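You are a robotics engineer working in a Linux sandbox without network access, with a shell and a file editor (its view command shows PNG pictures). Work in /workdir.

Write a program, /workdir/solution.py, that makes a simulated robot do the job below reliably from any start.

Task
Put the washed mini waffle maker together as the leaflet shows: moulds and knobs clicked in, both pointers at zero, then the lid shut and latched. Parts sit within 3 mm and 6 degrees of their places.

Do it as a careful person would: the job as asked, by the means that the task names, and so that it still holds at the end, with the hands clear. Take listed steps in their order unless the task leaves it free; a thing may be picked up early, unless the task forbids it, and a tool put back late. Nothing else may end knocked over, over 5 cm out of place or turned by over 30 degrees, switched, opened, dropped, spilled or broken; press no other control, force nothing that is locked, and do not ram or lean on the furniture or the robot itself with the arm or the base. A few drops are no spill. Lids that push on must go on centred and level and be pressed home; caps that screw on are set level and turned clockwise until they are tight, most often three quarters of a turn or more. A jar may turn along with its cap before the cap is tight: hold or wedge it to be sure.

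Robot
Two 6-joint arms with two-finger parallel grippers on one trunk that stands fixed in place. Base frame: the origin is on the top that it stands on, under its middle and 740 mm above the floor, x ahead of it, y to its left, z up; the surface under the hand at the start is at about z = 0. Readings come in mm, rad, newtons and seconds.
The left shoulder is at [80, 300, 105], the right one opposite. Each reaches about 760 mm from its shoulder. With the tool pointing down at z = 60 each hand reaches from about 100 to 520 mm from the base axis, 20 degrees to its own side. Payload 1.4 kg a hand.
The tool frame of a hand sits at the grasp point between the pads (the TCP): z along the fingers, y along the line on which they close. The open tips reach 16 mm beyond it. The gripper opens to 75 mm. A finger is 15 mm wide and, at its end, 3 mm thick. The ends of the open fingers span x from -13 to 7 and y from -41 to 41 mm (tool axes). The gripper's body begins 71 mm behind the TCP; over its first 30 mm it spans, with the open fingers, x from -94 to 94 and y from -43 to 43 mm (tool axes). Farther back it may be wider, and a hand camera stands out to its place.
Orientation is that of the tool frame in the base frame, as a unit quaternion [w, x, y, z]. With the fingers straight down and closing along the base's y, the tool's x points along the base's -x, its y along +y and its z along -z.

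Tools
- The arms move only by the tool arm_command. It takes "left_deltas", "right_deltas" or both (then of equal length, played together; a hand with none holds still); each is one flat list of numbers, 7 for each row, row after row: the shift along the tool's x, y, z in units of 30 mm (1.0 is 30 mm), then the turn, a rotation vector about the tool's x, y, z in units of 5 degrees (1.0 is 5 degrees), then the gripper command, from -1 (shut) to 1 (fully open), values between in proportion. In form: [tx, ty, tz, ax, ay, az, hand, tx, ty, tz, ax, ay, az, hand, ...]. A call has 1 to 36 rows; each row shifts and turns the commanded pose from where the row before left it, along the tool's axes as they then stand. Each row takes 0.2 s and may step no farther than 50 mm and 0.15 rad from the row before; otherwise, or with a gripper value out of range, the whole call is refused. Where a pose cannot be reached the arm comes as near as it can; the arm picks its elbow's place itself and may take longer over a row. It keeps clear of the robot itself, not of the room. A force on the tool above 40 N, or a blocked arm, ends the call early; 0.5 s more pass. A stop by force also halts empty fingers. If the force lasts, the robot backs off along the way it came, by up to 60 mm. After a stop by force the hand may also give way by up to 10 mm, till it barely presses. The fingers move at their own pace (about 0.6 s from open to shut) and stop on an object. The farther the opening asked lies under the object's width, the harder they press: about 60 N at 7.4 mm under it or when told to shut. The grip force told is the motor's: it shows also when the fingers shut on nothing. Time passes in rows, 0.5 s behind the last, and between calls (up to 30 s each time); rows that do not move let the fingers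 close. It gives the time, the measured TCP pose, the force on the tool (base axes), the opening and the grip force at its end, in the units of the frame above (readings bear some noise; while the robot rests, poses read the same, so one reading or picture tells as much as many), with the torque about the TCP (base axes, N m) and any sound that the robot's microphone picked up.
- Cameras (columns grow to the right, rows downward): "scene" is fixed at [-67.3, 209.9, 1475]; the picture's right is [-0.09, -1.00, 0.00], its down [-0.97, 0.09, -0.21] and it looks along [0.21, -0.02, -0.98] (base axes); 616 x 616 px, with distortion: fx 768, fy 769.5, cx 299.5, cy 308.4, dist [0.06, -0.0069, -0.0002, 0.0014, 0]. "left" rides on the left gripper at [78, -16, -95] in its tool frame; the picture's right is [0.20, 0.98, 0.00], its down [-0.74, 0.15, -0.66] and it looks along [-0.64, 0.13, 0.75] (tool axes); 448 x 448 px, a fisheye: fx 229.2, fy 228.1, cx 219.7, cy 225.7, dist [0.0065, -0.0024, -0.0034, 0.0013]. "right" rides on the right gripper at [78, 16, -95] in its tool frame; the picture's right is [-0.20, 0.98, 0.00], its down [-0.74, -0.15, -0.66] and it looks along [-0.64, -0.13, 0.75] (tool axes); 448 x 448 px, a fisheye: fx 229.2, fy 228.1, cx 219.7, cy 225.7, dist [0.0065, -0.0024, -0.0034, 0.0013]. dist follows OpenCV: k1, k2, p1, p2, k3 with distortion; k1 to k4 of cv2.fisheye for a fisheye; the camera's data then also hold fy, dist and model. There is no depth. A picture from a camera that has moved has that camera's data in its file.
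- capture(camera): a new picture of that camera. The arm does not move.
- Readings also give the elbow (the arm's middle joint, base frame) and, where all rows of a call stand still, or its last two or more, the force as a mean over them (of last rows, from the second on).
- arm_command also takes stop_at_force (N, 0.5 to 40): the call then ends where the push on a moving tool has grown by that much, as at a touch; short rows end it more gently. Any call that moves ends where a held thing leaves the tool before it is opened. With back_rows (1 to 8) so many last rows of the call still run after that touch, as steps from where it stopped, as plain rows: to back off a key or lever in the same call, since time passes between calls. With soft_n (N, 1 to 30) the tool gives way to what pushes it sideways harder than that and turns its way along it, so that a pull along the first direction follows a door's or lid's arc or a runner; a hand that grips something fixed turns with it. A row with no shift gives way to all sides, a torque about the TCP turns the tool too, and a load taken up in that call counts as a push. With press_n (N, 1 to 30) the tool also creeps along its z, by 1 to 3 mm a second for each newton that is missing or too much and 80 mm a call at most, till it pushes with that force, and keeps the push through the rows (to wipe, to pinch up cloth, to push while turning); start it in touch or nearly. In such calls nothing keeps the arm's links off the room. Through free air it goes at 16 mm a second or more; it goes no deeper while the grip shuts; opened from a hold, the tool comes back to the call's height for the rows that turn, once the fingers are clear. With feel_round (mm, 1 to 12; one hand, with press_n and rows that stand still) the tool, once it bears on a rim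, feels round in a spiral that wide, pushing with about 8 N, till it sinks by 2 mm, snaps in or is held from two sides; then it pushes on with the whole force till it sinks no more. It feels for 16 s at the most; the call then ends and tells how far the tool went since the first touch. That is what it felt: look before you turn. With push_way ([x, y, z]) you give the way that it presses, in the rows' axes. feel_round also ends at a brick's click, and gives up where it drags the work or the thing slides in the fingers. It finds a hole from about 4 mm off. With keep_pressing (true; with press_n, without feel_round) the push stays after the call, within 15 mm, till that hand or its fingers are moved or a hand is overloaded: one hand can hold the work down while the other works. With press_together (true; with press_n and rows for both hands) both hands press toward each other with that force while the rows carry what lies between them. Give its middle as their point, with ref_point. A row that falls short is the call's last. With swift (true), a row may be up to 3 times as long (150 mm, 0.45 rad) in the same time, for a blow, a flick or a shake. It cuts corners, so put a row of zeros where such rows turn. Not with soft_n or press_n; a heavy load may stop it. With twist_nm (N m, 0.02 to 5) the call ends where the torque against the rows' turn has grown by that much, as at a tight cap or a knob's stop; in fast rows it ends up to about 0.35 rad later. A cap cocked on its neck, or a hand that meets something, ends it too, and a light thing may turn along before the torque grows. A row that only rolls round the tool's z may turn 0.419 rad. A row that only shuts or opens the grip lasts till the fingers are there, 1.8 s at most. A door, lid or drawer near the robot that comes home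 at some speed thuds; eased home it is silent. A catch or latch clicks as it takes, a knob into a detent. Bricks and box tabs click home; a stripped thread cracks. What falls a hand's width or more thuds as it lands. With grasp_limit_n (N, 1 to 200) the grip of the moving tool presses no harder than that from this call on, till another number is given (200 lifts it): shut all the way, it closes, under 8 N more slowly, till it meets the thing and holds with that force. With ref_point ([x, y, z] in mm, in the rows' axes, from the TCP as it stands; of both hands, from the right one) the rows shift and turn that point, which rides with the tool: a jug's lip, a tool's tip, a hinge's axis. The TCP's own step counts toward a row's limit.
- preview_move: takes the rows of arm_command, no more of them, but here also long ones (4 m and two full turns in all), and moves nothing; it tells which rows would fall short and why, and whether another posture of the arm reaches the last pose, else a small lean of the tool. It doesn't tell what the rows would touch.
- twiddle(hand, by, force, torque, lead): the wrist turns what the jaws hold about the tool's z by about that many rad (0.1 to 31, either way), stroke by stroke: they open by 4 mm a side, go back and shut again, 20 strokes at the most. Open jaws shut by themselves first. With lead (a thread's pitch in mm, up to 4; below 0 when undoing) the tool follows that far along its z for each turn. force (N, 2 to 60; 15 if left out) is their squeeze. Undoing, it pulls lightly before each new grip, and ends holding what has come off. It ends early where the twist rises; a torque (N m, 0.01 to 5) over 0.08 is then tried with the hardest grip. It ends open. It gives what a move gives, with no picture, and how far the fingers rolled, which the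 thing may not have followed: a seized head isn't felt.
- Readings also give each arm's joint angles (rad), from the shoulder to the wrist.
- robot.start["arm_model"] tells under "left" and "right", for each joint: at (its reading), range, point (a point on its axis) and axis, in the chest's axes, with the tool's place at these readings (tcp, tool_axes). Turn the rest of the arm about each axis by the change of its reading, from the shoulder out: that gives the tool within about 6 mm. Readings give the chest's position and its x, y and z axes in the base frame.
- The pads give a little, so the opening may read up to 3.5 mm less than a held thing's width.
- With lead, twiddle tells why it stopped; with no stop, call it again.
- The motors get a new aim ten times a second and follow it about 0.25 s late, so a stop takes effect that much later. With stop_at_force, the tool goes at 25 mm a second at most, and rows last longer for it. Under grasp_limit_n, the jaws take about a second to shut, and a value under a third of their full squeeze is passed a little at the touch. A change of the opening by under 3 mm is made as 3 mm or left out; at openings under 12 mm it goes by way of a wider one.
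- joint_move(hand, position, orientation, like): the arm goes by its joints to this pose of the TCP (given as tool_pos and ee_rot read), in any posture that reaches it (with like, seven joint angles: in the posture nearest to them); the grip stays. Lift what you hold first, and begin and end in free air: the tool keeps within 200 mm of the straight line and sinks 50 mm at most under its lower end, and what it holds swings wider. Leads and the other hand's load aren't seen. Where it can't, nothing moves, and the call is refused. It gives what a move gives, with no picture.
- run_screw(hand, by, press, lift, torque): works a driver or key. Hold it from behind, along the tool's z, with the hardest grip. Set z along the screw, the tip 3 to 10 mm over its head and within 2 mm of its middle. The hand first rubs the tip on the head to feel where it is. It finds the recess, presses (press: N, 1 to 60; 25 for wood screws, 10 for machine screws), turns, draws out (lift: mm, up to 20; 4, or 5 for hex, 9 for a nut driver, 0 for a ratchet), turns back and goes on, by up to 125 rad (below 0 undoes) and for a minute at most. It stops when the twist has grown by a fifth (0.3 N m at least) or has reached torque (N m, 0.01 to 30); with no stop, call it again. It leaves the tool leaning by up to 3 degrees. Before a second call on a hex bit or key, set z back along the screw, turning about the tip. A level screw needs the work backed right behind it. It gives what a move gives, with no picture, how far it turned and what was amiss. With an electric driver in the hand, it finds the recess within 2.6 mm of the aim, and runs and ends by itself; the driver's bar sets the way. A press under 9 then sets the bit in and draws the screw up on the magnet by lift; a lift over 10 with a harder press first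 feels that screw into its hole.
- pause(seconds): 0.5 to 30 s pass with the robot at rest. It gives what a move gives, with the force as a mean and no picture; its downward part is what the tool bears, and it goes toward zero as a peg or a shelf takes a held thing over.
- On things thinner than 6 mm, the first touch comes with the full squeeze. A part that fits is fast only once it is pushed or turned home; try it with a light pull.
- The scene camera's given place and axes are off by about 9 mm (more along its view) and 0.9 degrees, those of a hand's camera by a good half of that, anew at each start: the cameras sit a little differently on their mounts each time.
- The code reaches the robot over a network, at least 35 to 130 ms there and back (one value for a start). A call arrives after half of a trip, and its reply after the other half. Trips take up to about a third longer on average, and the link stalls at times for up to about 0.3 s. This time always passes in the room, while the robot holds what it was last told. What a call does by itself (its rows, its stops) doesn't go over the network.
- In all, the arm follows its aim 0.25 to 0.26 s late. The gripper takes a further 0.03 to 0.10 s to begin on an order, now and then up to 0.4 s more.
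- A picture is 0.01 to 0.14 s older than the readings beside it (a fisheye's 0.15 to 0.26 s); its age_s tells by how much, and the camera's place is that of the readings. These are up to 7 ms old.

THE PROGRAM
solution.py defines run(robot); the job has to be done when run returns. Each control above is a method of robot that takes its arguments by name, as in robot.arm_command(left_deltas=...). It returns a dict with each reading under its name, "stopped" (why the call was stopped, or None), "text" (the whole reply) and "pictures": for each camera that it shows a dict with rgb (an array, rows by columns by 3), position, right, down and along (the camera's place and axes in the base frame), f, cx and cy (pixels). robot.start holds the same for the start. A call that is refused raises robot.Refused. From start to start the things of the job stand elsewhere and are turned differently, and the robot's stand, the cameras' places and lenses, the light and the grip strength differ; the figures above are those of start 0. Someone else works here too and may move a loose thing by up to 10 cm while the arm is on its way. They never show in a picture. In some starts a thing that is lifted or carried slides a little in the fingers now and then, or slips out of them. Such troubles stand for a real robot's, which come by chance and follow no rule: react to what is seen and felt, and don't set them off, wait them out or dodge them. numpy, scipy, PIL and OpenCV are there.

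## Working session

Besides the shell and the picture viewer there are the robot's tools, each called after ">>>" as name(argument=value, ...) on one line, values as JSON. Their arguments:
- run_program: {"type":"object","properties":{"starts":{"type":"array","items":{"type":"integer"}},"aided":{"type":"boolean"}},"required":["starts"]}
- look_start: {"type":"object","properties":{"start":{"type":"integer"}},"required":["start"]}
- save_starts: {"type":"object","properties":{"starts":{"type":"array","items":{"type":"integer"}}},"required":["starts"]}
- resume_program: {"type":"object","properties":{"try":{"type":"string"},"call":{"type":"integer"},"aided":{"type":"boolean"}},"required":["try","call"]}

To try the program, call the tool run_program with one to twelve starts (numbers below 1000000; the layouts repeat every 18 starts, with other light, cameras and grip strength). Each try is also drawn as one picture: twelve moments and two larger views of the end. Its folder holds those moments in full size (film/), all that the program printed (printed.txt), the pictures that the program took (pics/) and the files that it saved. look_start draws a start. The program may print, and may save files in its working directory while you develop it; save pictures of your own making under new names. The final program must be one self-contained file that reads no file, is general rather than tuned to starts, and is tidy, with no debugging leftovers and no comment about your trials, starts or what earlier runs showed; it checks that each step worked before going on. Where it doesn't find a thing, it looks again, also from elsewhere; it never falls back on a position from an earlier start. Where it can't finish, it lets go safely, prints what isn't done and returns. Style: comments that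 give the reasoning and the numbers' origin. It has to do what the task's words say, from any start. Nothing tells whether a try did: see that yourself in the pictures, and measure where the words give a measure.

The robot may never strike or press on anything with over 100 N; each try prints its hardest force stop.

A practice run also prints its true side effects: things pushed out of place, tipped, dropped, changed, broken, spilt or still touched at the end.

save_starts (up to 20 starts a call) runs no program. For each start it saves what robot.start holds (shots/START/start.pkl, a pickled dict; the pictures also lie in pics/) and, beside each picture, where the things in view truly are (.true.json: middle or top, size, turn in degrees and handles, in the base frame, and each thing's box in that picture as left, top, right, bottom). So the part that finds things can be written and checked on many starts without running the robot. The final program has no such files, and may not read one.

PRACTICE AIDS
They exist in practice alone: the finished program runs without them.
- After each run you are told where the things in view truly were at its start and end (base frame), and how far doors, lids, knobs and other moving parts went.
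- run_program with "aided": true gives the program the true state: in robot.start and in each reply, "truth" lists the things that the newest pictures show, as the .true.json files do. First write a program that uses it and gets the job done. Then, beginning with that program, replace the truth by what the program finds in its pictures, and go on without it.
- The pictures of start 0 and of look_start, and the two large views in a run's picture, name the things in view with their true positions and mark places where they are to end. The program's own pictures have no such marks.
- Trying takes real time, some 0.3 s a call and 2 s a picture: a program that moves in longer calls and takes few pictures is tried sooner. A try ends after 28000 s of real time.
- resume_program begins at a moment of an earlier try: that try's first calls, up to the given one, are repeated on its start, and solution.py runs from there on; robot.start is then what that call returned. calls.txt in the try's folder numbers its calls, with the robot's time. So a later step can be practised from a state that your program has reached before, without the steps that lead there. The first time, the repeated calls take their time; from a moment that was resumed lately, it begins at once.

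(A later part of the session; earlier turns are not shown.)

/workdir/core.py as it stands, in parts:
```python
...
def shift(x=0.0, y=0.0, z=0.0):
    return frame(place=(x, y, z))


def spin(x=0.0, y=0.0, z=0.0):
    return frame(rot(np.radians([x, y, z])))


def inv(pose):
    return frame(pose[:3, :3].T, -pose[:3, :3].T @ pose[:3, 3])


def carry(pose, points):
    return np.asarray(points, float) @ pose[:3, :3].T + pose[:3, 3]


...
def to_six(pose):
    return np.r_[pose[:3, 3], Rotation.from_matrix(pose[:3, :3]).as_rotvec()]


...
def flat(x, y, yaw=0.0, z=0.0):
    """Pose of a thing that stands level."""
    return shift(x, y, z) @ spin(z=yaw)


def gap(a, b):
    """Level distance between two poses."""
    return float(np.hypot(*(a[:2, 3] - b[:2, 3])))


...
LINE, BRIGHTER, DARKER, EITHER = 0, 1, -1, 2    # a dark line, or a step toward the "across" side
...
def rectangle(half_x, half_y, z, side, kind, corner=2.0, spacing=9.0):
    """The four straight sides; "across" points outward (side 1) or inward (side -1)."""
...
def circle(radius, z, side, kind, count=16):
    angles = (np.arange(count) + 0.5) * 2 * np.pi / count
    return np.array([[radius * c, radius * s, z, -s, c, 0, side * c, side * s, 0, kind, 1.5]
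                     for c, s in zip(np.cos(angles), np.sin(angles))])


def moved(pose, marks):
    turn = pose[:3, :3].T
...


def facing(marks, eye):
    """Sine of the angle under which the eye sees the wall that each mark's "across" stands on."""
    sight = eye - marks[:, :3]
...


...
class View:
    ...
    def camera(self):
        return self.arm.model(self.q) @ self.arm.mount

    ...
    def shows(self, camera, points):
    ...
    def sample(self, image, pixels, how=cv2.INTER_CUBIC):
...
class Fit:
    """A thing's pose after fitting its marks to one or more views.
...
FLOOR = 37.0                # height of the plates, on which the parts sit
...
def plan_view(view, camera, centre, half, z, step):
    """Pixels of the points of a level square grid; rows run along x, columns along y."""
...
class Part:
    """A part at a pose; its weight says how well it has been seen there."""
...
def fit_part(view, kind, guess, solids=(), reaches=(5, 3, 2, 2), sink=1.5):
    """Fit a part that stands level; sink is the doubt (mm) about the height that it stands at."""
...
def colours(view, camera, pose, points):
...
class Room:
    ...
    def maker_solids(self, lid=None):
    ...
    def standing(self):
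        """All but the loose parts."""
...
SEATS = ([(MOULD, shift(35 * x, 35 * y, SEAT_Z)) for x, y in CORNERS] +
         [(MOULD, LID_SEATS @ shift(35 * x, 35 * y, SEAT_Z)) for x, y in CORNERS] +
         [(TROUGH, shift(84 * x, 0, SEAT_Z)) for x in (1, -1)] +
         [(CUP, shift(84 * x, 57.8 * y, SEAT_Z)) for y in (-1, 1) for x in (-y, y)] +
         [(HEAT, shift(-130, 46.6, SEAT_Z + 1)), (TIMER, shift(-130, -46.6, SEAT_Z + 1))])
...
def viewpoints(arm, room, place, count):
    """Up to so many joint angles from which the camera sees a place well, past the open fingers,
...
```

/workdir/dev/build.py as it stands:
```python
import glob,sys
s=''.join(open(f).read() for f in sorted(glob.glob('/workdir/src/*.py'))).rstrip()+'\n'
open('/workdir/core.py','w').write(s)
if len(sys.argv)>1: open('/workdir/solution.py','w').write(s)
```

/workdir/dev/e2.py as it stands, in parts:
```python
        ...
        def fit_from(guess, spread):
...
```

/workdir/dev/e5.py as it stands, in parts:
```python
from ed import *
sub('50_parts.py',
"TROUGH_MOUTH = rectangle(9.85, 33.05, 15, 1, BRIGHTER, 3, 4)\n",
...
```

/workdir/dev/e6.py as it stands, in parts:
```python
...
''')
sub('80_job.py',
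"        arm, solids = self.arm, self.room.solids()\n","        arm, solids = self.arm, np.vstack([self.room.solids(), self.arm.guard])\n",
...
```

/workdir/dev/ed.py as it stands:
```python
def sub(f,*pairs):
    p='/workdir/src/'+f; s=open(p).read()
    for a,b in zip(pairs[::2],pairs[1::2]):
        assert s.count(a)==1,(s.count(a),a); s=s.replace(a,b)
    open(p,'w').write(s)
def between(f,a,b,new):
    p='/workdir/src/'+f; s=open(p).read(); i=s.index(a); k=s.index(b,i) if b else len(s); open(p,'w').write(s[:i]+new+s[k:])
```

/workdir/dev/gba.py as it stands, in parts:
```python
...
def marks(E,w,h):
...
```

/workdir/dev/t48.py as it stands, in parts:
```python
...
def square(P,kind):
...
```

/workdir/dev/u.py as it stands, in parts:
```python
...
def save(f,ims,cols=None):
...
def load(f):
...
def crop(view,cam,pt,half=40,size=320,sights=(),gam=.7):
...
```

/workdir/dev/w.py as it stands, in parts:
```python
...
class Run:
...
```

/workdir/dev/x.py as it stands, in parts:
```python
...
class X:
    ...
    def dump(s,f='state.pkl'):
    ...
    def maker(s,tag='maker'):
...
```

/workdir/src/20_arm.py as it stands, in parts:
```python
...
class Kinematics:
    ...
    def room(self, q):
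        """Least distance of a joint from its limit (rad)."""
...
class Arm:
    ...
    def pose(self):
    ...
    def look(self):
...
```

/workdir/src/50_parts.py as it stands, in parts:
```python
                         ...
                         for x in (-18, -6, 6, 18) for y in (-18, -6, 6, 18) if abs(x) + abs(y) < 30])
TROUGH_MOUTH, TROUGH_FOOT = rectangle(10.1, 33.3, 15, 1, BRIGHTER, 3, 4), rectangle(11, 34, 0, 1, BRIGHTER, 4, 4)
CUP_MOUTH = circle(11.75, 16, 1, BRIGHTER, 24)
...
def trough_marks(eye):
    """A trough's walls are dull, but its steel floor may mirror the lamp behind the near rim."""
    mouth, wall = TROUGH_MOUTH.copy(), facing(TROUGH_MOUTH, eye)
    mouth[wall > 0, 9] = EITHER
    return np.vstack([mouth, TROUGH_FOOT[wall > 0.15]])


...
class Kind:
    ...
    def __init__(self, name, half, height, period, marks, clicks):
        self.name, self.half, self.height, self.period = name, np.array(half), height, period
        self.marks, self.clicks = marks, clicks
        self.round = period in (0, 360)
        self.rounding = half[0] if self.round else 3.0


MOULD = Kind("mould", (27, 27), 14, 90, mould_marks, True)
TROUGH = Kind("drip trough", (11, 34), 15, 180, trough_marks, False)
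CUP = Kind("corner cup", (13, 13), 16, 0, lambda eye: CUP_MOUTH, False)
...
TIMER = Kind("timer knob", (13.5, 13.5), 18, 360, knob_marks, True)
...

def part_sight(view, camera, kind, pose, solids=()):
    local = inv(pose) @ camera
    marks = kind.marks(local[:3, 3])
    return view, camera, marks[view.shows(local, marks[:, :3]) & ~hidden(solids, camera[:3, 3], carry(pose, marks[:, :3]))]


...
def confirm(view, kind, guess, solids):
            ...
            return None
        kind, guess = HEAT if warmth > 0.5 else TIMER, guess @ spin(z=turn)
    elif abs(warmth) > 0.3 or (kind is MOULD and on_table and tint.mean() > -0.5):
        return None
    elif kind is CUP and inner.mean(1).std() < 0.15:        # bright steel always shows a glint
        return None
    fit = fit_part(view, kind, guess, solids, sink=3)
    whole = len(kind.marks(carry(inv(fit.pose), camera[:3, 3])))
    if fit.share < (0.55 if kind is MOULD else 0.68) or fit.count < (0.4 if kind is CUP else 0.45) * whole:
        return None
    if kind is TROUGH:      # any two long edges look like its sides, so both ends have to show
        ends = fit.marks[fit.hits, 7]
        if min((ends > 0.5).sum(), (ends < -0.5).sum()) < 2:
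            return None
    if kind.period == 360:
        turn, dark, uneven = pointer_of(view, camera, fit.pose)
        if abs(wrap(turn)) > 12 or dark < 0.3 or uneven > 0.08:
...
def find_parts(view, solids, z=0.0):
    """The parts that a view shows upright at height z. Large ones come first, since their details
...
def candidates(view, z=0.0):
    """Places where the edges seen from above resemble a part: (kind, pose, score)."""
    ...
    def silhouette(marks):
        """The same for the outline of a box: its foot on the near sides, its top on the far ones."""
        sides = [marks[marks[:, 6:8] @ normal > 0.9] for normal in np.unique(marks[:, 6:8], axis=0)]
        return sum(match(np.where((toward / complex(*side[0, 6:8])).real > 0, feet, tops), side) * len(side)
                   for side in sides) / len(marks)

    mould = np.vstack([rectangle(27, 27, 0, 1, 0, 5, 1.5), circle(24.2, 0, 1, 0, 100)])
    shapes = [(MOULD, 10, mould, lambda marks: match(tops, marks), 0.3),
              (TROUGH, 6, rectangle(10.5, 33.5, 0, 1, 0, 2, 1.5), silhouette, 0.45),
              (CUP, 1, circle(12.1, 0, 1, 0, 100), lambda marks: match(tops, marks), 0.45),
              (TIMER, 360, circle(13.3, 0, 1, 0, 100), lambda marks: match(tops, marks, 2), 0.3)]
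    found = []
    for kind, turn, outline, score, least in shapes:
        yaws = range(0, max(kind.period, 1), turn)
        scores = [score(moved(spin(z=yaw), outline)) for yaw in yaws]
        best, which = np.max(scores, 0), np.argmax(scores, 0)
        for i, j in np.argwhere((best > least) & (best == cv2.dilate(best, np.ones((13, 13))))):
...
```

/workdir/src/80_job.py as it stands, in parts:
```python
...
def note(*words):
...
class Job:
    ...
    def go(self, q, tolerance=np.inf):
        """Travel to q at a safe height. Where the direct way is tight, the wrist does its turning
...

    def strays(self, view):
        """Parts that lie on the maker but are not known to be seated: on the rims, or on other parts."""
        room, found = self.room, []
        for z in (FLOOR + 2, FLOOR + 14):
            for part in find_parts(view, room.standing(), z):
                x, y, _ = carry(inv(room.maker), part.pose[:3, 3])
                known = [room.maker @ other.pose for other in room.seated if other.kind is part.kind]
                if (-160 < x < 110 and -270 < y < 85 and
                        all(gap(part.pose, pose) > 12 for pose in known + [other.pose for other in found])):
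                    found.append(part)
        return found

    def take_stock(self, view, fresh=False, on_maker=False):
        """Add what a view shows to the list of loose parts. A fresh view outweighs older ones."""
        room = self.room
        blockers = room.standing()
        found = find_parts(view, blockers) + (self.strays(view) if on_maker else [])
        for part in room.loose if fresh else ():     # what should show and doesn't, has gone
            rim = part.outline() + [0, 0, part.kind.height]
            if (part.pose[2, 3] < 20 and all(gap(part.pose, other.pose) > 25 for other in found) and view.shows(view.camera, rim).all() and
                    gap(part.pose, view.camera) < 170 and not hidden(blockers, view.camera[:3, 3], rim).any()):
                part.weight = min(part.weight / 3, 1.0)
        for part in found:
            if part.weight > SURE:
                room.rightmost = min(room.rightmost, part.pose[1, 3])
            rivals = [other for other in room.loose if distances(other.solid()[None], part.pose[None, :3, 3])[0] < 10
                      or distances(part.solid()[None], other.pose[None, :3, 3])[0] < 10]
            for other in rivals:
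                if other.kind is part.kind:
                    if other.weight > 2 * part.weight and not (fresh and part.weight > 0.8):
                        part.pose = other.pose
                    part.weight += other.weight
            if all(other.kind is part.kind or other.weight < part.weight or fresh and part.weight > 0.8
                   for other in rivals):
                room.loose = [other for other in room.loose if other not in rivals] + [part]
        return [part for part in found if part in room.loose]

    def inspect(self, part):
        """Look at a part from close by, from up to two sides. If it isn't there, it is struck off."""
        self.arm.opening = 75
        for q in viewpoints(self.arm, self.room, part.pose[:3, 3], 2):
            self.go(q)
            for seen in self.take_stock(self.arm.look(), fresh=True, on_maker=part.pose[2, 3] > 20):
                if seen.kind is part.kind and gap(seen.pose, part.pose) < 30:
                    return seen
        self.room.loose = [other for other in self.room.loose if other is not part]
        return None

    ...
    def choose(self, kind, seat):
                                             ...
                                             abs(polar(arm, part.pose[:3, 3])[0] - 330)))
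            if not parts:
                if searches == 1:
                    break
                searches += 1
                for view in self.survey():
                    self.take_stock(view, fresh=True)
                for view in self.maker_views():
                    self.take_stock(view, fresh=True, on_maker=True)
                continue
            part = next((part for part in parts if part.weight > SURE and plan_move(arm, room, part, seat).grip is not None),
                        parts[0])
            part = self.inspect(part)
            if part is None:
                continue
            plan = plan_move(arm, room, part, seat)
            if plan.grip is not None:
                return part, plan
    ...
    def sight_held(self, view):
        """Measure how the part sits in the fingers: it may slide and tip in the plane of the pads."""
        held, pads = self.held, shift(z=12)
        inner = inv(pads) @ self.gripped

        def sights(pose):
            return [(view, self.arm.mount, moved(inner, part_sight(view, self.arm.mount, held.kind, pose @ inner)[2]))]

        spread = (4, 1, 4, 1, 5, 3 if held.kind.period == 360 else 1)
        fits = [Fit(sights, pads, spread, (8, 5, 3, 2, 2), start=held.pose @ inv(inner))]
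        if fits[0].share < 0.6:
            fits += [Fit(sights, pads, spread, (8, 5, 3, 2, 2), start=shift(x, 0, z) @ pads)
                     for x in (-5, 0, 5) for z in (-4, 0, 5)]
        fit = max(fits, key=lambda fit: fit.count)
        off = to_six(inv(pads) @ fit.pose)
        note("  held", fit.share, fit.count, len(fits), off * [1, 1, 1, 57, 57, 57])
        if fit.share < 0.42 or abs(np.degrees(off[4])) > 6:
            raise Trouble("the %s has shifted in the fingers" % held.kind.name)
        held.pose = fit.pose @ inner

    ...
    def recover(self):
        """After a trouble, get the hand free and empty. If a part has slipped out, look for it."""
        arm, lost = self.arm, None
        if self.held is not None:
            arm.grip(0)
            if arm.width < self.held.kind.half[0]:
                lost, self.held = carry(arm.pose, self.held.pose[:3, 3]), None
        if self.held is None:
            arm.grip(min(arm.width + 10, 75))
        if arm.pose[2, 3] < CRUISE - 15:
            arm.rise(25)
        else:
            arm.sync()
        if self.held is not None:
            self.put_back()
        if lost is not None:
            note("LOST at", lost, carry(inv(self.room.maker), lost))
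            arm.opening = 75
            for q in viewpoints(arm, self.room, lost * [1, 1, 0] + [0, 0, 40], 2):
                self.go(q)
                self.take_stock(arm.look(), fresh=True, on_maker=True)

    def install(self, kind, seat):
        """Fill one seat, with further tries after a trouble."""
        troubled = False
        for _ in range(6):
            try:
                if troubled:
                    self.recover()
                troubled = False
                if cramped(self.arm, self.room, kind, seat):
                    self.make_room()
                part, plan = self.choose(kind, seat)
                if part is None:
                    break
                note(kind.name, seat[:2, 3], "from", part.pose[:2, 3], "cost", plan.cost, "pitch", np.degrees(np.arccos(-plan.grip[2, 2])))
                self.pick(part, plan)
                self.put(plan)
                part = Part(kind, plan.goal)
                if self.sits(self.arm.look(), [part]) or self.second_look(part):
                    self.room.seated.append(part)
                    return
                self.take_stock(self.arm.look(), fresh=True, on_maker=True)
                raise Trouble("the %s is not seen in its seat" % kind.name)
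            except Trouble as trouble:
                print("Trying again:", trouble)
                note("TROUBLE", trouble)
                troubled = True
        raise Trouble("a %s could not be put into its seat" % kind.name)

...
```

View /workdir/v/a.png

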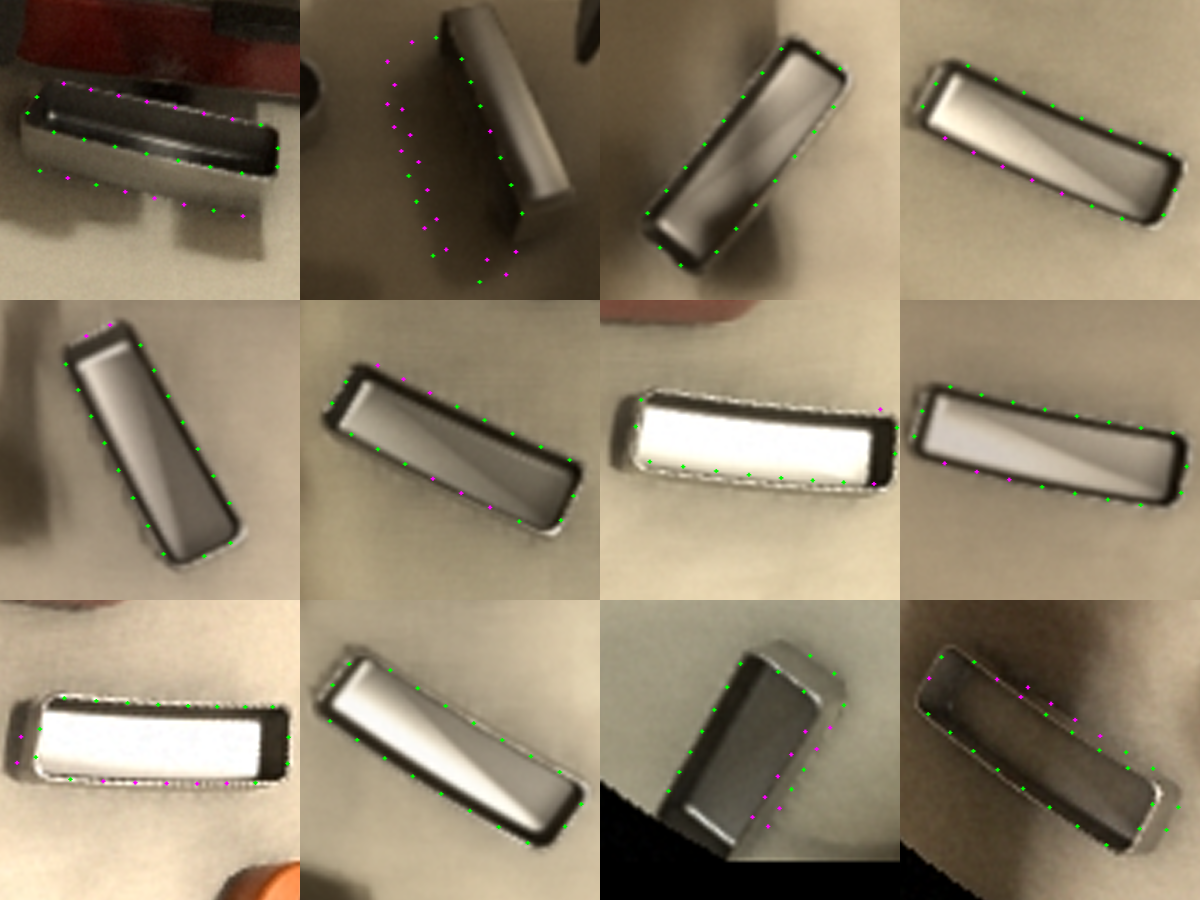

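```bash
cd /workdir/dev && cat > t58.py <<'E'
from t57 import *
import multiprocessing as mp
def mk(a,b,fk,sz):
    mouth,foot=rectangle(*sz,15,1,BRIGHTER,3,4),rectangle(10.7,33.7,0,1,fk,4,4)
    def f(eye):
        m,w=mouth.copy(),facing(mouth,eye); m[w>a,9]=EITHER
        return np.vstack([m,foot[w>b]])
    return f
def feat(v,S,g,s):
    cam=v.camera; (x,y),grid=TROUGH.half,np.linspace(-.6,.6,5)
    inner=np.log(colours(v,cam,g,[[a*x,b*y,15] for a in grid for b in grid])+5); outer=np.log(colours(v,cam,g,rectangle(x+7,y+7,7,1,0,4,5)[:,:3])+5)
    tint=np.median(inner,0)-np.percentile(outer,70,axis=0)
    f=fit_part(v,TROUGH,g,S,sink=3)
    if not f.count: return [s,0,0,0,0,0,0,999]
    whole=len(TROUGH.marks(carry(inv(f.pose),cam[:3,3]))); e=f.marks[f.hits,7]; top=f.marks[:,2]>5
    return [s,f.share,f.count/whole,min((e>.5).sum(),(e<-.5).sum()),abs(tint[0]-tint[2]),f.hits[top].mean() if top.any() else 0,abs(f.pose[2,3]),np.linalg.norm(f.pose[:3,3]-cam[:3,3])]
def work(a):
    TROUGH.marks=mk(*a); N=[p for p in neg if p[3]>.55]; P=[p for p in pos if p[3]>.55]
    return a,np.array([feat(*p) for p in P]),np.array([feat(*p) for p in N])
if __name__=='__main__':
    O=mp.Pool(2).map(work,[(0,.15,1,(10.1,33.3)),(.1,.25,1,(10.1,33.1)),(.1,.25,2,(10.1,33.1)),(.2,2,1,(10,33.1))]); pickle.dump(O,open('/tmp/tf.pkl','wb'))
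    for a,P,N in O:
        print(a,len(P),len(N))
        for name,sc in (('share',lambda F:F[:,1]),('s+share',lambda F:F[:,0]+F[:,1]),('s+top',lambda F:F[:,0]+F[:,5])):
            g=lambda F:sc(F)*(F[:,2]>.45)*(F[:,3]>=2)*(F[:,4]<.3); n=np.sort(g(N))[::-1]
            print('  ',name,[(round(n[k],2),int((g(P)>n[k]).sum())) for k in (3,8,15,30)])
E
time python t58.py
```

```text
multiprocessing.pool.RemoteTraceback: 
"""
Traceback (most recent call last):
  File "/workdir/dev/t58.py", line 19, in work
    return a,np.array([feat(*p) for p in P]),np.array([feat(*p) for p in N])
                       ~~~~^^^^
  File "/workdir/dev/t58.py", line 13, in feat
    f=fit_part(v,TROUGH,g,S,sink=3)
  File "/workdir/core.py", line 835, in fit_part
    return Fit(lambda pose: [part_sight(view, camera, kind, pose, solids)], guess, spread, reaches)
  File "/workdir/core.py", line 546, in __init__
    rows, used = [], sights(self.pose)
                     ~~~~~~^^^^^^^^^^^
  File "/workdir/core.py", line 835, in <lambda>
    return Fit(lambda pose: [part_sight(view, camera, kind, pose, solids)], guess, spread, reaches)
                             ~~~~~~~~~~^^^^^^^^^^^^^^^^^^^^^^^^^^^^^^^^^^
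  File "/workdir/core.py", line 827, in part_sight
    marks = kind.marks(local[:3, 3])
  File "/workdir/dev/t58.py", line 7, in f
    return np.vstack([m,foot[w>b]])
                        ~~~~^^^^^
IndexError: boolean index did not match indexed array along axis 0; size of axis is 36 but size of corresponding boolean axis is 38
"""

The above exception was the direct cause of the following exception:

Traceback (most recent call last):
  File "/workdir/dev/t58.py", line 21, in <module>
    O=mp.Pool(2).map(work,[(0,.15,1,(10.1,33.3)),(.1,.25,1,(10.1,33.1)),(.1,.25,2,(10.1,33.1)),(.2,2,1,(10,33.1))]); pickle.dump(O,open('/tmp/tf.pkl','wb'))
IndexError: boolean index did not match indexed array along axis 0; size of axis is 36 but size of corresponding boolean axis is 38

real	0m0.837s
user	0m0.473s
sys	0m0.372s
```

```bash
cd /workdir/dev && sed -i 's/foot\[w>b\]/foot[facing(foot,eye)>b]/' t58.py && time python t58.py 2>&1 | sed 's/np.float64//g'
```

```text
(0, 0.15, 1, (10.1, 33.3)) 200 2288
   share [((0.98), 10), ((0.88), 44), ((0.78), 71), ((0.73), 89)]
   s+share [((1.81), 5), ((1.64), 45), ((1.48), 107), ((1.36), 130)]
   s+top [((1.81), 10), ((1.72), 50), ((1.59), 80), ((1.41), 128)]
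(0.1, 0.25, 1, (10.1, 33.1)) 200 2288
   share [((1.0), 0), ((0.93), 34), ((0.83), 75), ((0.71), 111)]
   s+share [((1.81), 10), ((1.7), 39), ((1.54), 94), ((1.36), 137)]
   s+top [((1.81), 16), ((1.77), 39), ((1.61), 84), ((1.41), 133)]
(0.1, 0.25, 2, (10.1, 33.1)) 200 2288
   share [((1.0), 0), ((0.94), 34), ((0.83), 83), ((0.73), 113)]
   s+share [((1.81), 10), ((1.71), 40), ((1.54), 109), ((1.36), 138)]
   s+top [((1.81), 16), ((1.77), 38), ((1.61), 85), ((1.41), 133)]
(0.2, 2, 1, (10, 33.1)) 200 2288
   share [((1.0), 0), ((0.97), 29), ((0.95), 44), ((0.79), 102)]
   s+share [((1.86), 2), ((1.72), 54), ((1.64), 82), ((1.42), 126)]
   s+top [((1.86), 2), ((1.72), 54), ((1.64), 82), ((1.42), 126)]
real	0m31.404s
user	1m0.043s
sys	0m0.397s
```

```bash
cd /workdir/dev && python - <<'E'
from t57 import *
O=pickle.load(open('/tmp/tf.pkl','rb')); a,P,N=O[1]; NN=[p for p in neg if p[3]>.55]
g=lambda F:(F[:,0]+F[:,1])*(F[:,2]>.45)*(F[:,3]>=2)*(F[:,4]<.3); ims=[]
for i in np.argsort(-g(N))[:48]:
    v,S,G,s=NN[i]; d=np.linalg.norm(v.camera[:3,3]-G[:3,3]); im=crop(v,v.camera,G[:3,3]+[0,0,8],50*229/d,100); cv2.putText(im,'%.2f %.2f %d'%(N[i,0],N[i,1],d),(1,10),0,.33,(0,255,255)); ims.append(im)
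save('/workdir/v/a.png',ims,12)
E
```

```text
(no output)
```

View /workdir/v/a.png

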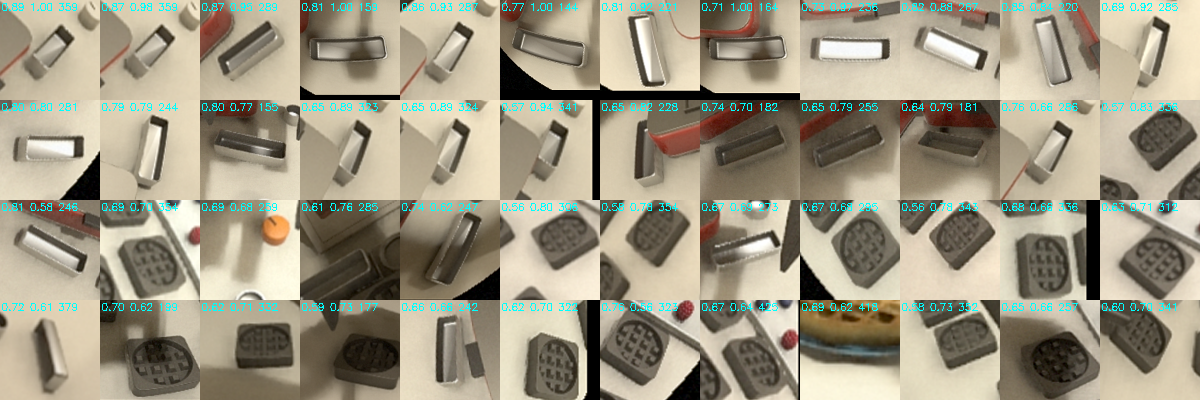

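```bash
cd /workdir/dev && cat > e7.py <<'E'
from ed import *
sub('50_parts.py',
"rectangle(10.1, 33.3, 15, 1, BRIGHTER, 3, 4), rectangle(11, 34, 0, 1, BRIGHTER, 4, 4)","rectangle(10.1, 33.1, 15, 1, BRIGHTER, 3, 4), rectangle(10.7, 33.7, 0, 1, BRIGHTER, 4, 4)",
'''    mouth, wall = TROUGH_MOUTH.copy(), facing(TROUGH_MOUTH, eye)
    mouth[wall > 0, 9] = EITHER
    return np.vstack([mouth, TROUGH_FOOT[wall > 0.15]])''','''    mouth = TROUGH_MOUTH.copy()
    mouth[facing(mouth, eye) > 0.1, 9] = EITHER
    return np.vstack([mouth, TROUGH_FOOT[facing(TROUGH_FOOT, eye) > 0.25]])''',
"silhouette, 0.45)","silhouette, 0.6)",
"fit.share < (0.55 if kind is MOULD else 0.68)","fit.share < {MOULD: 0.55, TROUGH: 0.6}.get(kind, 0.68)")
E
python e7.py; python build.py; cd ..; time python dev/t31.py 2>&1 | sed 's/| mould.*| drip/| drip/; s/| heat.*//' ; cd dev; grep -n "refit" ../runs/033_start43/notes.txt | awk '$4<0.62' | cut -c1-90
```

```text
_start0 82s | drip t 10.0 | corner 16.2 9.7 8.6 4.1 !0.5 0.3 !0.2 !0.1 
_start4 84s | drip t 9.5 5.4 | corner 17.2 9.9 10.4 10.3 !0.3 !0.2 !0.2 !0.1 
_start7 86s | drip t 9.0 7.0 | corner 14.2 11.4 4.2 3.5 !0.7 !0.2 !0.1 
start10 79s | drip t 4.9 0.5 | corner 7.5 10.0 4.0 2.8 !0.3 !0.1 
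start18 53s | drip t 3.5 1.2 | corner 3.8 3.8 2.9 2.9 !0.2 !0.1 !0.1 
start19 58s | drip t 1.5 0.7 | corner 3.9 4.1 2.0 1.7 !0.2 !0.2 
start20 52s | drip t 3.7 1.3 | corner 2.2 2.3 2.2 4.1 0.3 !0.4 !0.2 !0.4 !0.2 
start21 59s | drip t 5.2 2.6 !0.4 | corner 4.1 4.3 3.9 2.0 !0.2 
start23 54s | drip t 4.4 3.5 !0.4 !0.3 | corner 5.8 6.0 2.3 !0.2 !0.2 !0.2 
start24 55s | drip t 2.5 1.1 | corner 5.4 5.8 3.9 2.8 !0.2 
start27 58s | drip t 2.2 2.0 | corner 5.1 6.0 3.7 2.2 !0.2 !0.2 !0.1 
start29 52s | drip t 2.3 2.0 !0.2 !0.2 !0.2 | corner 2.9 3.7 3.3 3.7 !0.3 
start30 56s | drip t 4.0 1.6 !0.1 | corner 2.8 2.5 3.4 3.6 !0.3 !0.2 !0.1 
start34 53s | drip t 3.9 4.7 !0.3 !0.1 | corner 3.7 2.7 2.9 2.7 !0.2 
104:238 p53   refit 0.33 24 [ 1.   2.  -0.7 -0.  -0.  -0.3]
209:511 p129   refit 0.29 7 [ 2.6  1.1  0.5  0.  -0.  -0. ]
212:521 p132   refit 0.54 13 [ 0.1 -0.8  0.8  0.  -0.  -0. ]
230:566 p139   refit 0.42 10 [ 0.9 -0.5  1.3  0.  -0.  -0. ]
real	8m27.687s
user	14m48.511s
sys	0m5.893s
```

```bash
cd /workdir/dev && cat > e8.py <<'E'
from ed import *
between('50_parts.py','def candidates(view, z=0.0):',None,'''def candidates(view, z=0.0):
    """Places where the edges seen from above resemble a part: (kind, pose, score)."""
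    camera, step, fields = view.camera, 1.5, []
    for level in (z, z + 15):       # the parts' feet and their tops
        points, pixels = plan_view(view, camera, camera[:2, 3], 1.7 * (camera[2, 3] - z - 15), level, step)
        gx, gy = np.gradient(cv2.GaussianBlur(view.sample(np.log(view.gray + 10), pixels, cv2.INTER_LINEAR), (0, 0), 0.7))
        # Every clear edge counts alike, however strong: shadows and glints change contrast a lot.
        fields.append(np.array([gx, gy]) * view.shows(camera, points) / (np.hypot(gx, gy) + 0.025))
    feet, tops = fields
    toward = (camera[:2, 3] - points[..., :2]).astype(np.float32)

    def match(images, marks, values):
        """Mean over the marks of the images times the marks' values, for each place in the plan."""
        cells = np.round(marks[:, :2] / step).astype(int)
        reach, score = np.abs(cells).max(), 0
        for image, weights in zip(images, values):
            pattern = np.zeros((2 * reach + 1,) * 2, np.float32)
            np.add.at(pattern, tuple(cells.T + reach), weights / len(marks))
            score = score + cv2.filter2D(image, -1, pattern)
        return score

    def dark_top(marks):
        return match(tops, marks, marks[:, 6:8].T)

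    def any_top(marks):
        """With the edges' angles doubled, it is all one which side is brighter."""
        def doubled(x, y):
            return np.array([x * x - y * y, 2 * x * y]) / (np.hypot(x, y) + 1e-6)
        return match(doubled(*tops), marks, doubled(*marks[:, 6:8].T))

    def silhouette(marks):
        """The outline of a dull box is its foot on the near sides and its top on the far ones."""
        score = 0
        for normal in np.unique(marks[:, 6:8], axis=0).astype(np.float32):
            side, field = marks[marks[:, 6:8] @ normal > 0.9], np.where(toward @ normal > 0, feet, tops)
            score = score + match([field[0] * normal[0] + field[1] * normal[1]], side, [len(side) / len(marks)])
        return score

    shapes = [(MOULD, 10, np.vstack([rectangle(27, 27, 0, 1, 0, 5, 1.5), circle(24.2, 0, 1, 0, 100)]), dark_top, 0.3),
              (TROUGH, 6, rectangle(10.5, 33.5, 0, 1, 0, 2, 1.5), silhouette, 0.6),
              (CUP, 1, circle(12.1, 0, 1, 0, 100), dark_top, 0.45), (TIMER, 360, circle(13.3, 0, 1, 0, 100), any_top, 0.3)]
    found = []
    for kind, turn, outline, score, least in shapes:
        yaws = range(0, max(kind.period, 1), turn)
        scores = [score(moved(spin(z=yaw), outline)) for yaw in yaws]
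        best, which = np.max(scores, 0), np.argmax(scores, 0)
        for i, j in np.argwhere((best > least) & (best == cv2.dilate(best, np.ones((13, 13))))):
            found.append((kind, flat(*points[i, j, :2], yaws[which[i, j]], z), best[i, j]))
    return found

''')
E
python e8.py; python build.py; python - <<'E'
from w import *
cv2.setNumThreads(1)
R=Run('033_start43'); v=R[8]; t=time.time(); C=candidates(v); print(time.time()-t,len(C),[(k.name[:4],round(float(s),2)) for k,g,s in C if s>.7]); t=time.time(); find_parts(v,v.job.room.standing()); print(time.time()-t)
ims=[]
for i in (53,129,132,139):
    v=R[i]; room=v.job.room; T=v.arm.pose; p=min(room.loose,key=lambda p:gap(p.pose,T)); f=fit_part(v,p.kind,p.pose,np.array(room.maker_solids()),(12,8,5,3,2,2)); print(p.kind.name,p.pose[:3,3],f.share,f.count)
    ims.append(crop(v,v.camera,p.pose[:3,3]+[0,0,8],75 if p.kind is MOULD else 40,300,[(inv(f.pose)@v.camera,f.marks,f.hits)]))
save('/workdir/v/a.png',ims)
E
```

```text
1.8970756530761719 110 [('drip', 0.73), ('drip', 0.81), ('drip', 0.71), ('corn', 0.84), ('time', 0.78), ('time', 0.8), ('time', 0.73)]
2.187847375869751
mould [568.04 -31.95   3.42] 0.8613138686131386 118
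corner cup [156.85 213.98  -3.53] 0.2916666666666667 7
corner cup [157.19 213.51   2.32] 0.5416666666666666 13
corner cup [158.27 212.32  -3.26] 0.4166666666666667 10
```

View /workdir/v/a.png

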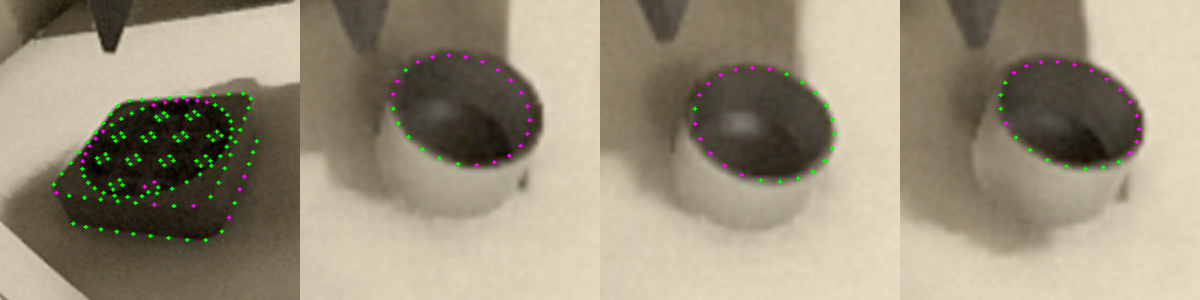

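```bash
cd /workdir/dev && cat > e9.py <<'E'
from ed import *
sub('50_parts.py',
"rectangle(10.1, 33.1, 15, 1, BRIGHTER, 3, 4)","rectangle(9.85, 32.95, 15, 1, BRIGHTER, 3, 4)",
'''        self.rounding = half[0] if self.round else 3.0
''','''        self.rounding = half[0] if self.round else 3.0
        # The others are of steel 1.1 mm thick, whose rim may mirror something dark and so widen the mouth.
        self.rims = (0.0,) if clicks else (0.0, 1.1)
''',
'''def part_sight(view, camera, kind, pose, solids=()):
    local = inv(pose) @ camera
    marks = kind.marks(local[:3, 3])
''','''def part_sight(view, camera, kind, pose, solids=(), rim=0.0):
    local = inv(pose) @ camera
    marks = kind.marks(local[:3, 3]).copy()
    marks[:, :3] += rim * marks[:, 6:9] * (marks[:, 2:3] > 5)
''',
'''    return Fit(lambda pose: [part_sight(view, camera, kind, pose, solids)], guess, spread, reaches)
''','''    return max((Fit(lambda pose: [part_sight(view, camera, kind, pose, solids, rim)], guess, spread, reaches)
                for rim in kind.rims), key=lambda fit: fit.count)
''')
between('80_job.py','        def sights(pose):\n            return [(view, self.arm.mount','        fit = max(fits','''        def fit_from(start, rim):
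            def sights(pose):
                return [(view, mount, moved(inner, part_sight(view, mount, held.kind, pose @ inner, rim=rim)[2]))]
            return Fit(sights, pads, (4, 1, 4, 1, 5, 3 if held.kind.period == 360 else 1), (8, 5, 3, 2, 2), start)

        fits = [fit_from(held.pose @ inv(inner), rim) for rim in held.kind.rims]
        if max(fit.share for fit in fits) < 0.6:
            fits += [fit_from(shift(x, 0, z) @ pads, rim) for x in (-5, 0, 5) for z in (-4, 0, 5) for rim in held.kind.rims]
''')
sub('80_job.py',"        held, pads = self.held, shift(z=12)\n","        held, mount, pads = self.held, self.arm.mount, shift(z=12)\n")
E
python e9.py; python build.py; cat > t59.py <<'E'
from w import *
from t48 import square
core.note=lambda *w: print(*map(h.fmt,w[1:]),end=' | ')
for run in sys.argv[2:]:
    R=Run(run); prior=None
    for i in range(len(R)):
        if R.L[i][0].startswith('line_up'):
            v=R[i]; j=v.job; H=j.held
            if H.kind.name[0] not in sys.argv[1]: continue
            if prior is None: prior=square(H.pose,H.kind); print('\n--',run[-2:],i,H.kind.name[:4],'p%.0f'%np.degrees(np.arccos(-prior[2,2])),end=' '); last=prior
            j.gripped=prior; H.pose=last
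            try: j.sight_held(v); last=H.pose
            except Trouble as t: print('TROUBLE',end=' ')
        else: prior=None
E
python t59.py dcht 033_start43 033_start42 033_start51 033_start36 027_start27| cut -c1-260; python - <<'E'
from t57 import *
P=[p for p in pos if p[3]>.65 and np.linalg.norm(p[0].camera[:3,3]-p[2][:3,3])<260]
print(np.percentile([fit_part(v,TROUGH,g,S,sink=3).share for v,S,g,s in P],(5,25,50)))
E
```

```text
-- 43 72 drip p10 0.84 38 2 [-1.78  0.    2.81 -0.21 -1.96  0.18] | 0.83 39 20 [ 3.95 -0.32 12.53 -0.14 -0.66  0.26] | 
-- 43 107 drip p0 0.83 15 2 [ 1.55  0.22 -2.09 -0.03  0.94  0.1 ] | 0.94 17 2 [ 1.24  0.27 -4.01  0.1  -2.81  0.05] | 
-- 43 114 corn p5 0.50 6 20 [ 0.73 -0.31 -0.21  0.03 -2.52 -0.02] | 0.50 7 20 [ 4.14 -0.5   3.75 -0.07 -0.68 -0.02] | 0.67 8 2 [ 0.39 -0.06 -0.18 -0.21 -0.41  0.02] | 
-- 43 120 corn p20 1.00 15 2 [-0.08  0.06  1.22 -0.25  2.69  0.09] | 1.00 15 2 [-0.36  0.09  1.42 -0.08  2.65  0.03] | 
-- 43 125 corn p5 0.77 10 2 [ 1.95  0.43 -0.84  0.12 -2.21  0.  ] | 0.85 11 2 [ 1.13  0.58 -0.09  0.16  0.74  0.  ] | 
-- 43 133 corn p5 1.00 14 2 [ 1.1   0.11 -0.23  0.09 -0.75  0.01] | 1.00 14 2 [ 1.26  0.14 -0.37  0.08 -0.52  0.01] | 0.93 14 2 [ 0.79  0.3  -0.71  0.21 -1.48  0.03] | 0.93 14 2 [ 0.99  0.34 -1.01  0.19 -1.41  0.03] | 1.00 14 2 [ 3.97 -0.11 -2.3   0.08 -5.17  
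-- 43 143 corn p5 1.00 14 2 [0.75 0.08 0.13 0.08 0.05 0.01] | 1.00 14 2 [ 0.92  0.07 -0.08  0.09  0.09  0.01] | 1.00 13 2 [ 0.6   0.2   0.13  0.09 -0.66  0.02] | 1.00 13 2 [ 0.76  0.19 -0.05  0.13 -0.64  0.02] | 1.00 12 2 [ 1.39  0.1  -1.68  0.01 -3.36  0.  ] 
-- 43 154 heat p5 0.79 22 1 [ 0.91  0.25 -0.94 -0.14 -0.83 -0.42] | 0.93 26 1 [ 0.11  0.37  0.41 -0.27 -0.69 -0.04] | 
-- 43 160 time p5 1.00 29 1 [ 0.54  0.48 -0.28  0.17  3.64 -0.62] | 0.78 21 1 [ 1.58  0.48 -2.28  0.28  3.01 -1.59] | 
-- 42 79 drip p9 0.80 36 2 [-2.75  0.    5.1   0.44 -1.54 -0.48] | 0.68 30 2 [ 0.37  0.    1.    0.5   0.87 -0.54] | 
-- 51 98 drip p20 0.62 10 2 [ 0.89  0.21 -0.55  0.05  0.85  0.06] | 0.67 12 2 [ 2.5  -0.05  1.44  0.15  6.05  0.38] | TROUBLE 
-- 36 89 drip p15 0.78 14 2 [ 2.62  0.09 -2.02 -0.26  1.8  -0.36] | 0.75 12 2 [ 2.54 -0.08 -1.79 -0.1   1.92  0.07] | 
-- 27 8 drip p5 0.93 41 2 [ 3.89 -0.   -2.19  0.18  4.63 -0.25] | 0.68 30 2 [ 2.55  0.   -0.32  0.11  3.73  0.08] | 
[0.62 0.77 0.87]
```

```bash
cd /workdir/dev && cat > e10.py <<'E'
from ed import *
between('80_job.py','        def fit_from(start, rim):','        off = to_six(inv(pads) @ fit.pose)','''        # Only a mould shows enough edges to tell its distance from the camera; of the others it is
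        # taken that they slide downward if at all.
        spread = (4, 1, 4, 1, 5, 1) if held.kind is MOULD else (0.7, 0.7, 2.5, 1, 1.5, 2)

        def fit_from(start, rim):
            def sights(pose):
                return [(view, mount, moved(inner, part_sight(view, mount, held.kind, pose @ inner, rim=rim)[2]))]
            return Fit(sights, pads, spread, (6, 4, 3, 2, 2), start)

        fits = [fit_from(start, rim) for start in (pads, held.pose @ inv(inner)) for rim in held.kind.rims]
        if max(fit.share for fit in fits) < 0.55:
            fits += [fit_from(shift(x * spread[0], 0, z) @ pads, rim)
                     for x in (-1, 0, 1) for z in (-4, 0, 4, 8) for rim in held.kind.rims]
        fit = max(fits, key=lambda fit: fit.count)
''')
E
python e10.py; python build.py; python t59.py dcht 033_start43 033_start42 033_start51 033_start36 027_start27| sed 's/  */ /g' | cut -c1-250
```

```text
-- 43 72 drip p10 0.82 36 4 [-0.53 0. 0.88 -0.19 -1.66 0.31] | 0.57 25 4 [-0.03 0. 1.06 0.08 0.86 0.07] | 
-- 43 107 drip p0 0.72 13 4 [ 0.41 0.17 -0.43 -0.06 -0.23 0.55] | 0.94 17 4 [ 0.25 0.32 -0.05 -0.04 -0.09 0.56] | 
-- 43 114 corn p5 0.46 6 28 [ 0.21 -0.33 0.74 -0.15 -0.77 -0.09] | 0.42 5 28 [ 0.1 -0.04 0.45 -0.14 -0.25 0.03] | TROUBLE 0.67 8 4 [ 0.08 -0.08 0.27 -0.24 -0.21 0.06] | 
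-- 43 120 corn p20 0.93 14 4 [-0.07 0.1 1.25 -0.1 1.63 0.15] | 0.93 14 4 [-0.14 0.04 1.07 0.01 1.89 -0.01] | 
-- 43 125 corn p5 0.73 8 4 [ 0.12 0.07 1.79 0.17 0.46 -0.04] | 0.92 11 4 [0.17 0.54 1.03 0.19 0.01 0.04] | 
-- 43 133 corn p5 1.00 14 4 [ 0.39 0.14 0.7 0.08 -0.82 0.08] | 1.00 14 4 [ 0.39 0.16 0.77 0.08 -0.8 0.09] | 0.80 12 4 [ 0.25 0.22 -0.03 0.16 -0.66 0.14] | 0.80 12 4 [ 0.24 0.21 -0.1 0.11 -0.66 0.12] | 0.92 12 4 [ 0.49 0.4 3.24 0.06 -0.45 0.18] | 
-- 43 143 corn p5 1.00 14 4 [ 0.23 0.13 0.79 0.1 -0.34 0.08] | 1.00 14 4 [ 0.26 0.13 0.77 0.11 -0.4 0.09] | 1.00 14 4 [ 0.26 0.17 0.55 0.12 -0.53 0.1 ] | 1.00 14 4 [ 0.3 0.15 0.53 0.15 -0.62 0.1 ] | 0.91 10 4 [-0.2 0.19 1.13 0.04 1.2 0.08] | 0.91 10 
-- 43 154 heat p5 0.79 23 2 [ 0.26 0.29 0.06 -0.11 -0.63 -0.26] | 0.90 26 2 [ 0.07 0.35 0.5 -0.24 -0.39 -0.04] | 
-- 43 160 time p5 0.79 23 2 [0.3 0.41 0.1 0.05 0.93 0.39] | 0.79 22 2 [ 0.52 0.29 -0.24 -0.08 -0.71 0.38] | 
-- 42 79 drip p9 0.61 27 4 [-0.16 -0. 0.17 0.04 0.16 -0.6 ] | 0.68 30 4 [ 0.12 -0. 1.31 0.28 0.51 -0.77] | 
-- 51 98 drip p20 0.62 10 4 [0.16 0.35 0.37 0.02 0.37 0.24] | 0.69 11 4 [ 0.21 0.27 0.57 -0.03 0.69 0.23] | 
-- 36 89 drip p15 0.61 11 4 [ 0.29 0.38 1.18 -0.16 0.42 -0.69] | 0.56 9 4 [ 0.21 -0. 1.46 -0.05 0.56 0.28] | 
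-- 27 8 drip p5 0.64 28 4 [-0.4 0. 2.31 0.02 -0. -0.15] | 0.61 27 4 [ 0.12 0. 1.76 0.11 0.38 -0.57] | 
```

```bash
cd /workdir/dev && cat > e11.py <<'E'
from ed import *
sub('80_job.py',"if fit.share < 0.42 or abs","if fit.share < (0.42 if held.kind is MOULD else 0.3) or abs")
between('80_job.py','    def strays(self, view):','        for part in room.loose if fresh','''    def strays(self, view, kind):
        """Parts of a kind that lie on the maker but are not known to be seated: on the rims, or on
        other parts. The maker has many edges, so only clear finds count."""
        room, found = self.room, []
        for z in (FLOOR + 2, FLOOR + 14):
            for part in find_parts(view, np.array(room.fixed + room.maker_solids()), z):
                x, y, _ = carry(inv(room.maker), part.pose[:3, 3])
                known = [room.maker @ other.pose for other in room.seated if other.kind is kind]
                if (part.kind is kind and part.weight > 1 and -160 < x < 110 and -270 < y < 85 and
                        all(gap(part.pose, pose) > 12 for pose in known + [other.pose for other in found])):
                    found.append(part)
        return found

    def take_stock(self, view, fresh=False, stray=None):
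        """Add what a view shows to the list of loose parts. A fresh view outweighs older ones.
        Parts of the stray kind are looked for on the maker, too."""
        room = self.room
        blockers = room.standing()
        found = find_parts(view, blockers) + (self.strays(view, stray) if stray else [])
''')
sub('80_job.py',
"fresh=True, on_maker=part.pose[2, 3] > 20)","fresh=True, stray=part.kind if part.pose[2, 3] > 20 else None)",
"                    self.take_stock(view, fresh=True, on_maker=True)\n                continue","                    self.take_stock(view, fresh=True, stray=kind)\n                continue",
"lost, self.held = carry(arm.pose, self.held.pose[:3, 3]), None","lost, self.held = Part(self.held.kind, arm.pose @ self.held.pose), None",
'''            note("LOST at", lost, carry(inv(self.room.maker), lost))''','''            note("LOST at", lost.pose[:3, 3], carry(inv(self.room.maker), lost.pose[:3, 3]))''',
'''            for q in viewpoints(arm, self.room, lost * [1, 1, 0] + [0, 0, 40], 2):
                self.go(q)
                self.take_stock(arm.look(), fresh=True, on_maker=True)''','''            for q in viewpoints(arm, self.room, np.r_[lost.pose[:2, 3], FLOOR], 2):
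                self.go(q)
                self.take_stock(arm.look(), fresh=True, stray=lost.kind)''',
'''                self.take_stock(self.arm.look(), fresh=True, on_maker=True)
''','''                self.take_stock(self.arm.look(), fresh=True, stray=kind)
''')
E
python e11.py; python build.py; cat > t60.py <<'E'
from w import *
import multiprocessing as mp
core.note=lambda *w:None
def work(run):
    cv2.setNumThreads(1); R=Run(run); ims=[]; n=0
    for i in range(17,len(R)):
        t=R.L[i][0]
        if not (t.startswith(('install','second')) or t=='look_from<maker_views'): continue
        v=R[i]; room=v.job.room; n+=1
        if room.lid: continue
        for z in (FLOOR+2,FLOOR+14):
            for p in find_parts(v,np.array(room.fixed+room.maker_solids()),z):
                x,y,_=carry(inv(room.maker),p.pose[:3,3])
                if -160<x<110 and -270<y<85 and p.weight>.5 and all(gap(p.pose,room.maker@s)>12 for k,s in SEATS if k is p.kind and (t.startswith('install') and gap(room.maker@s,v.arm.pose)<20 or any(gap(s,o.pose)<5 for o in room.seated))):
                    d=np.linalg.norm(v.camera[:3,3]-p.pose[:3,3]); m=p.kind.marks(carry(inv(p.pose),v.camera[:3,3])); im=crop(v,v.camera,p.pose[:3,3]+[0,0,8],50*229/d,130,[(inv(p.pose)@v.camera,m[::2])]); cv2.putText(im,'%s %d %s %.1f %d'%(run[-2:],i,p.kind.name[:3],p.weight,p.pose[2,3]),(1,10),0,.36,(0,255,255)); ims.append(im)
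    print(run,n,len(ims)); return ims
if __name__=='__main__':
    save('/workdir/v/a.png',sum(mp.Pool(2).map(work,['033_start42','033_start43','033_start51']),[])[:36],9)
E
time python t60.py
```

```text
033_start42 10 3
033_start51 9 7
033_start43 28 13
real	1m8.109s
user	1m47.730s
sys	0m0.818s
```

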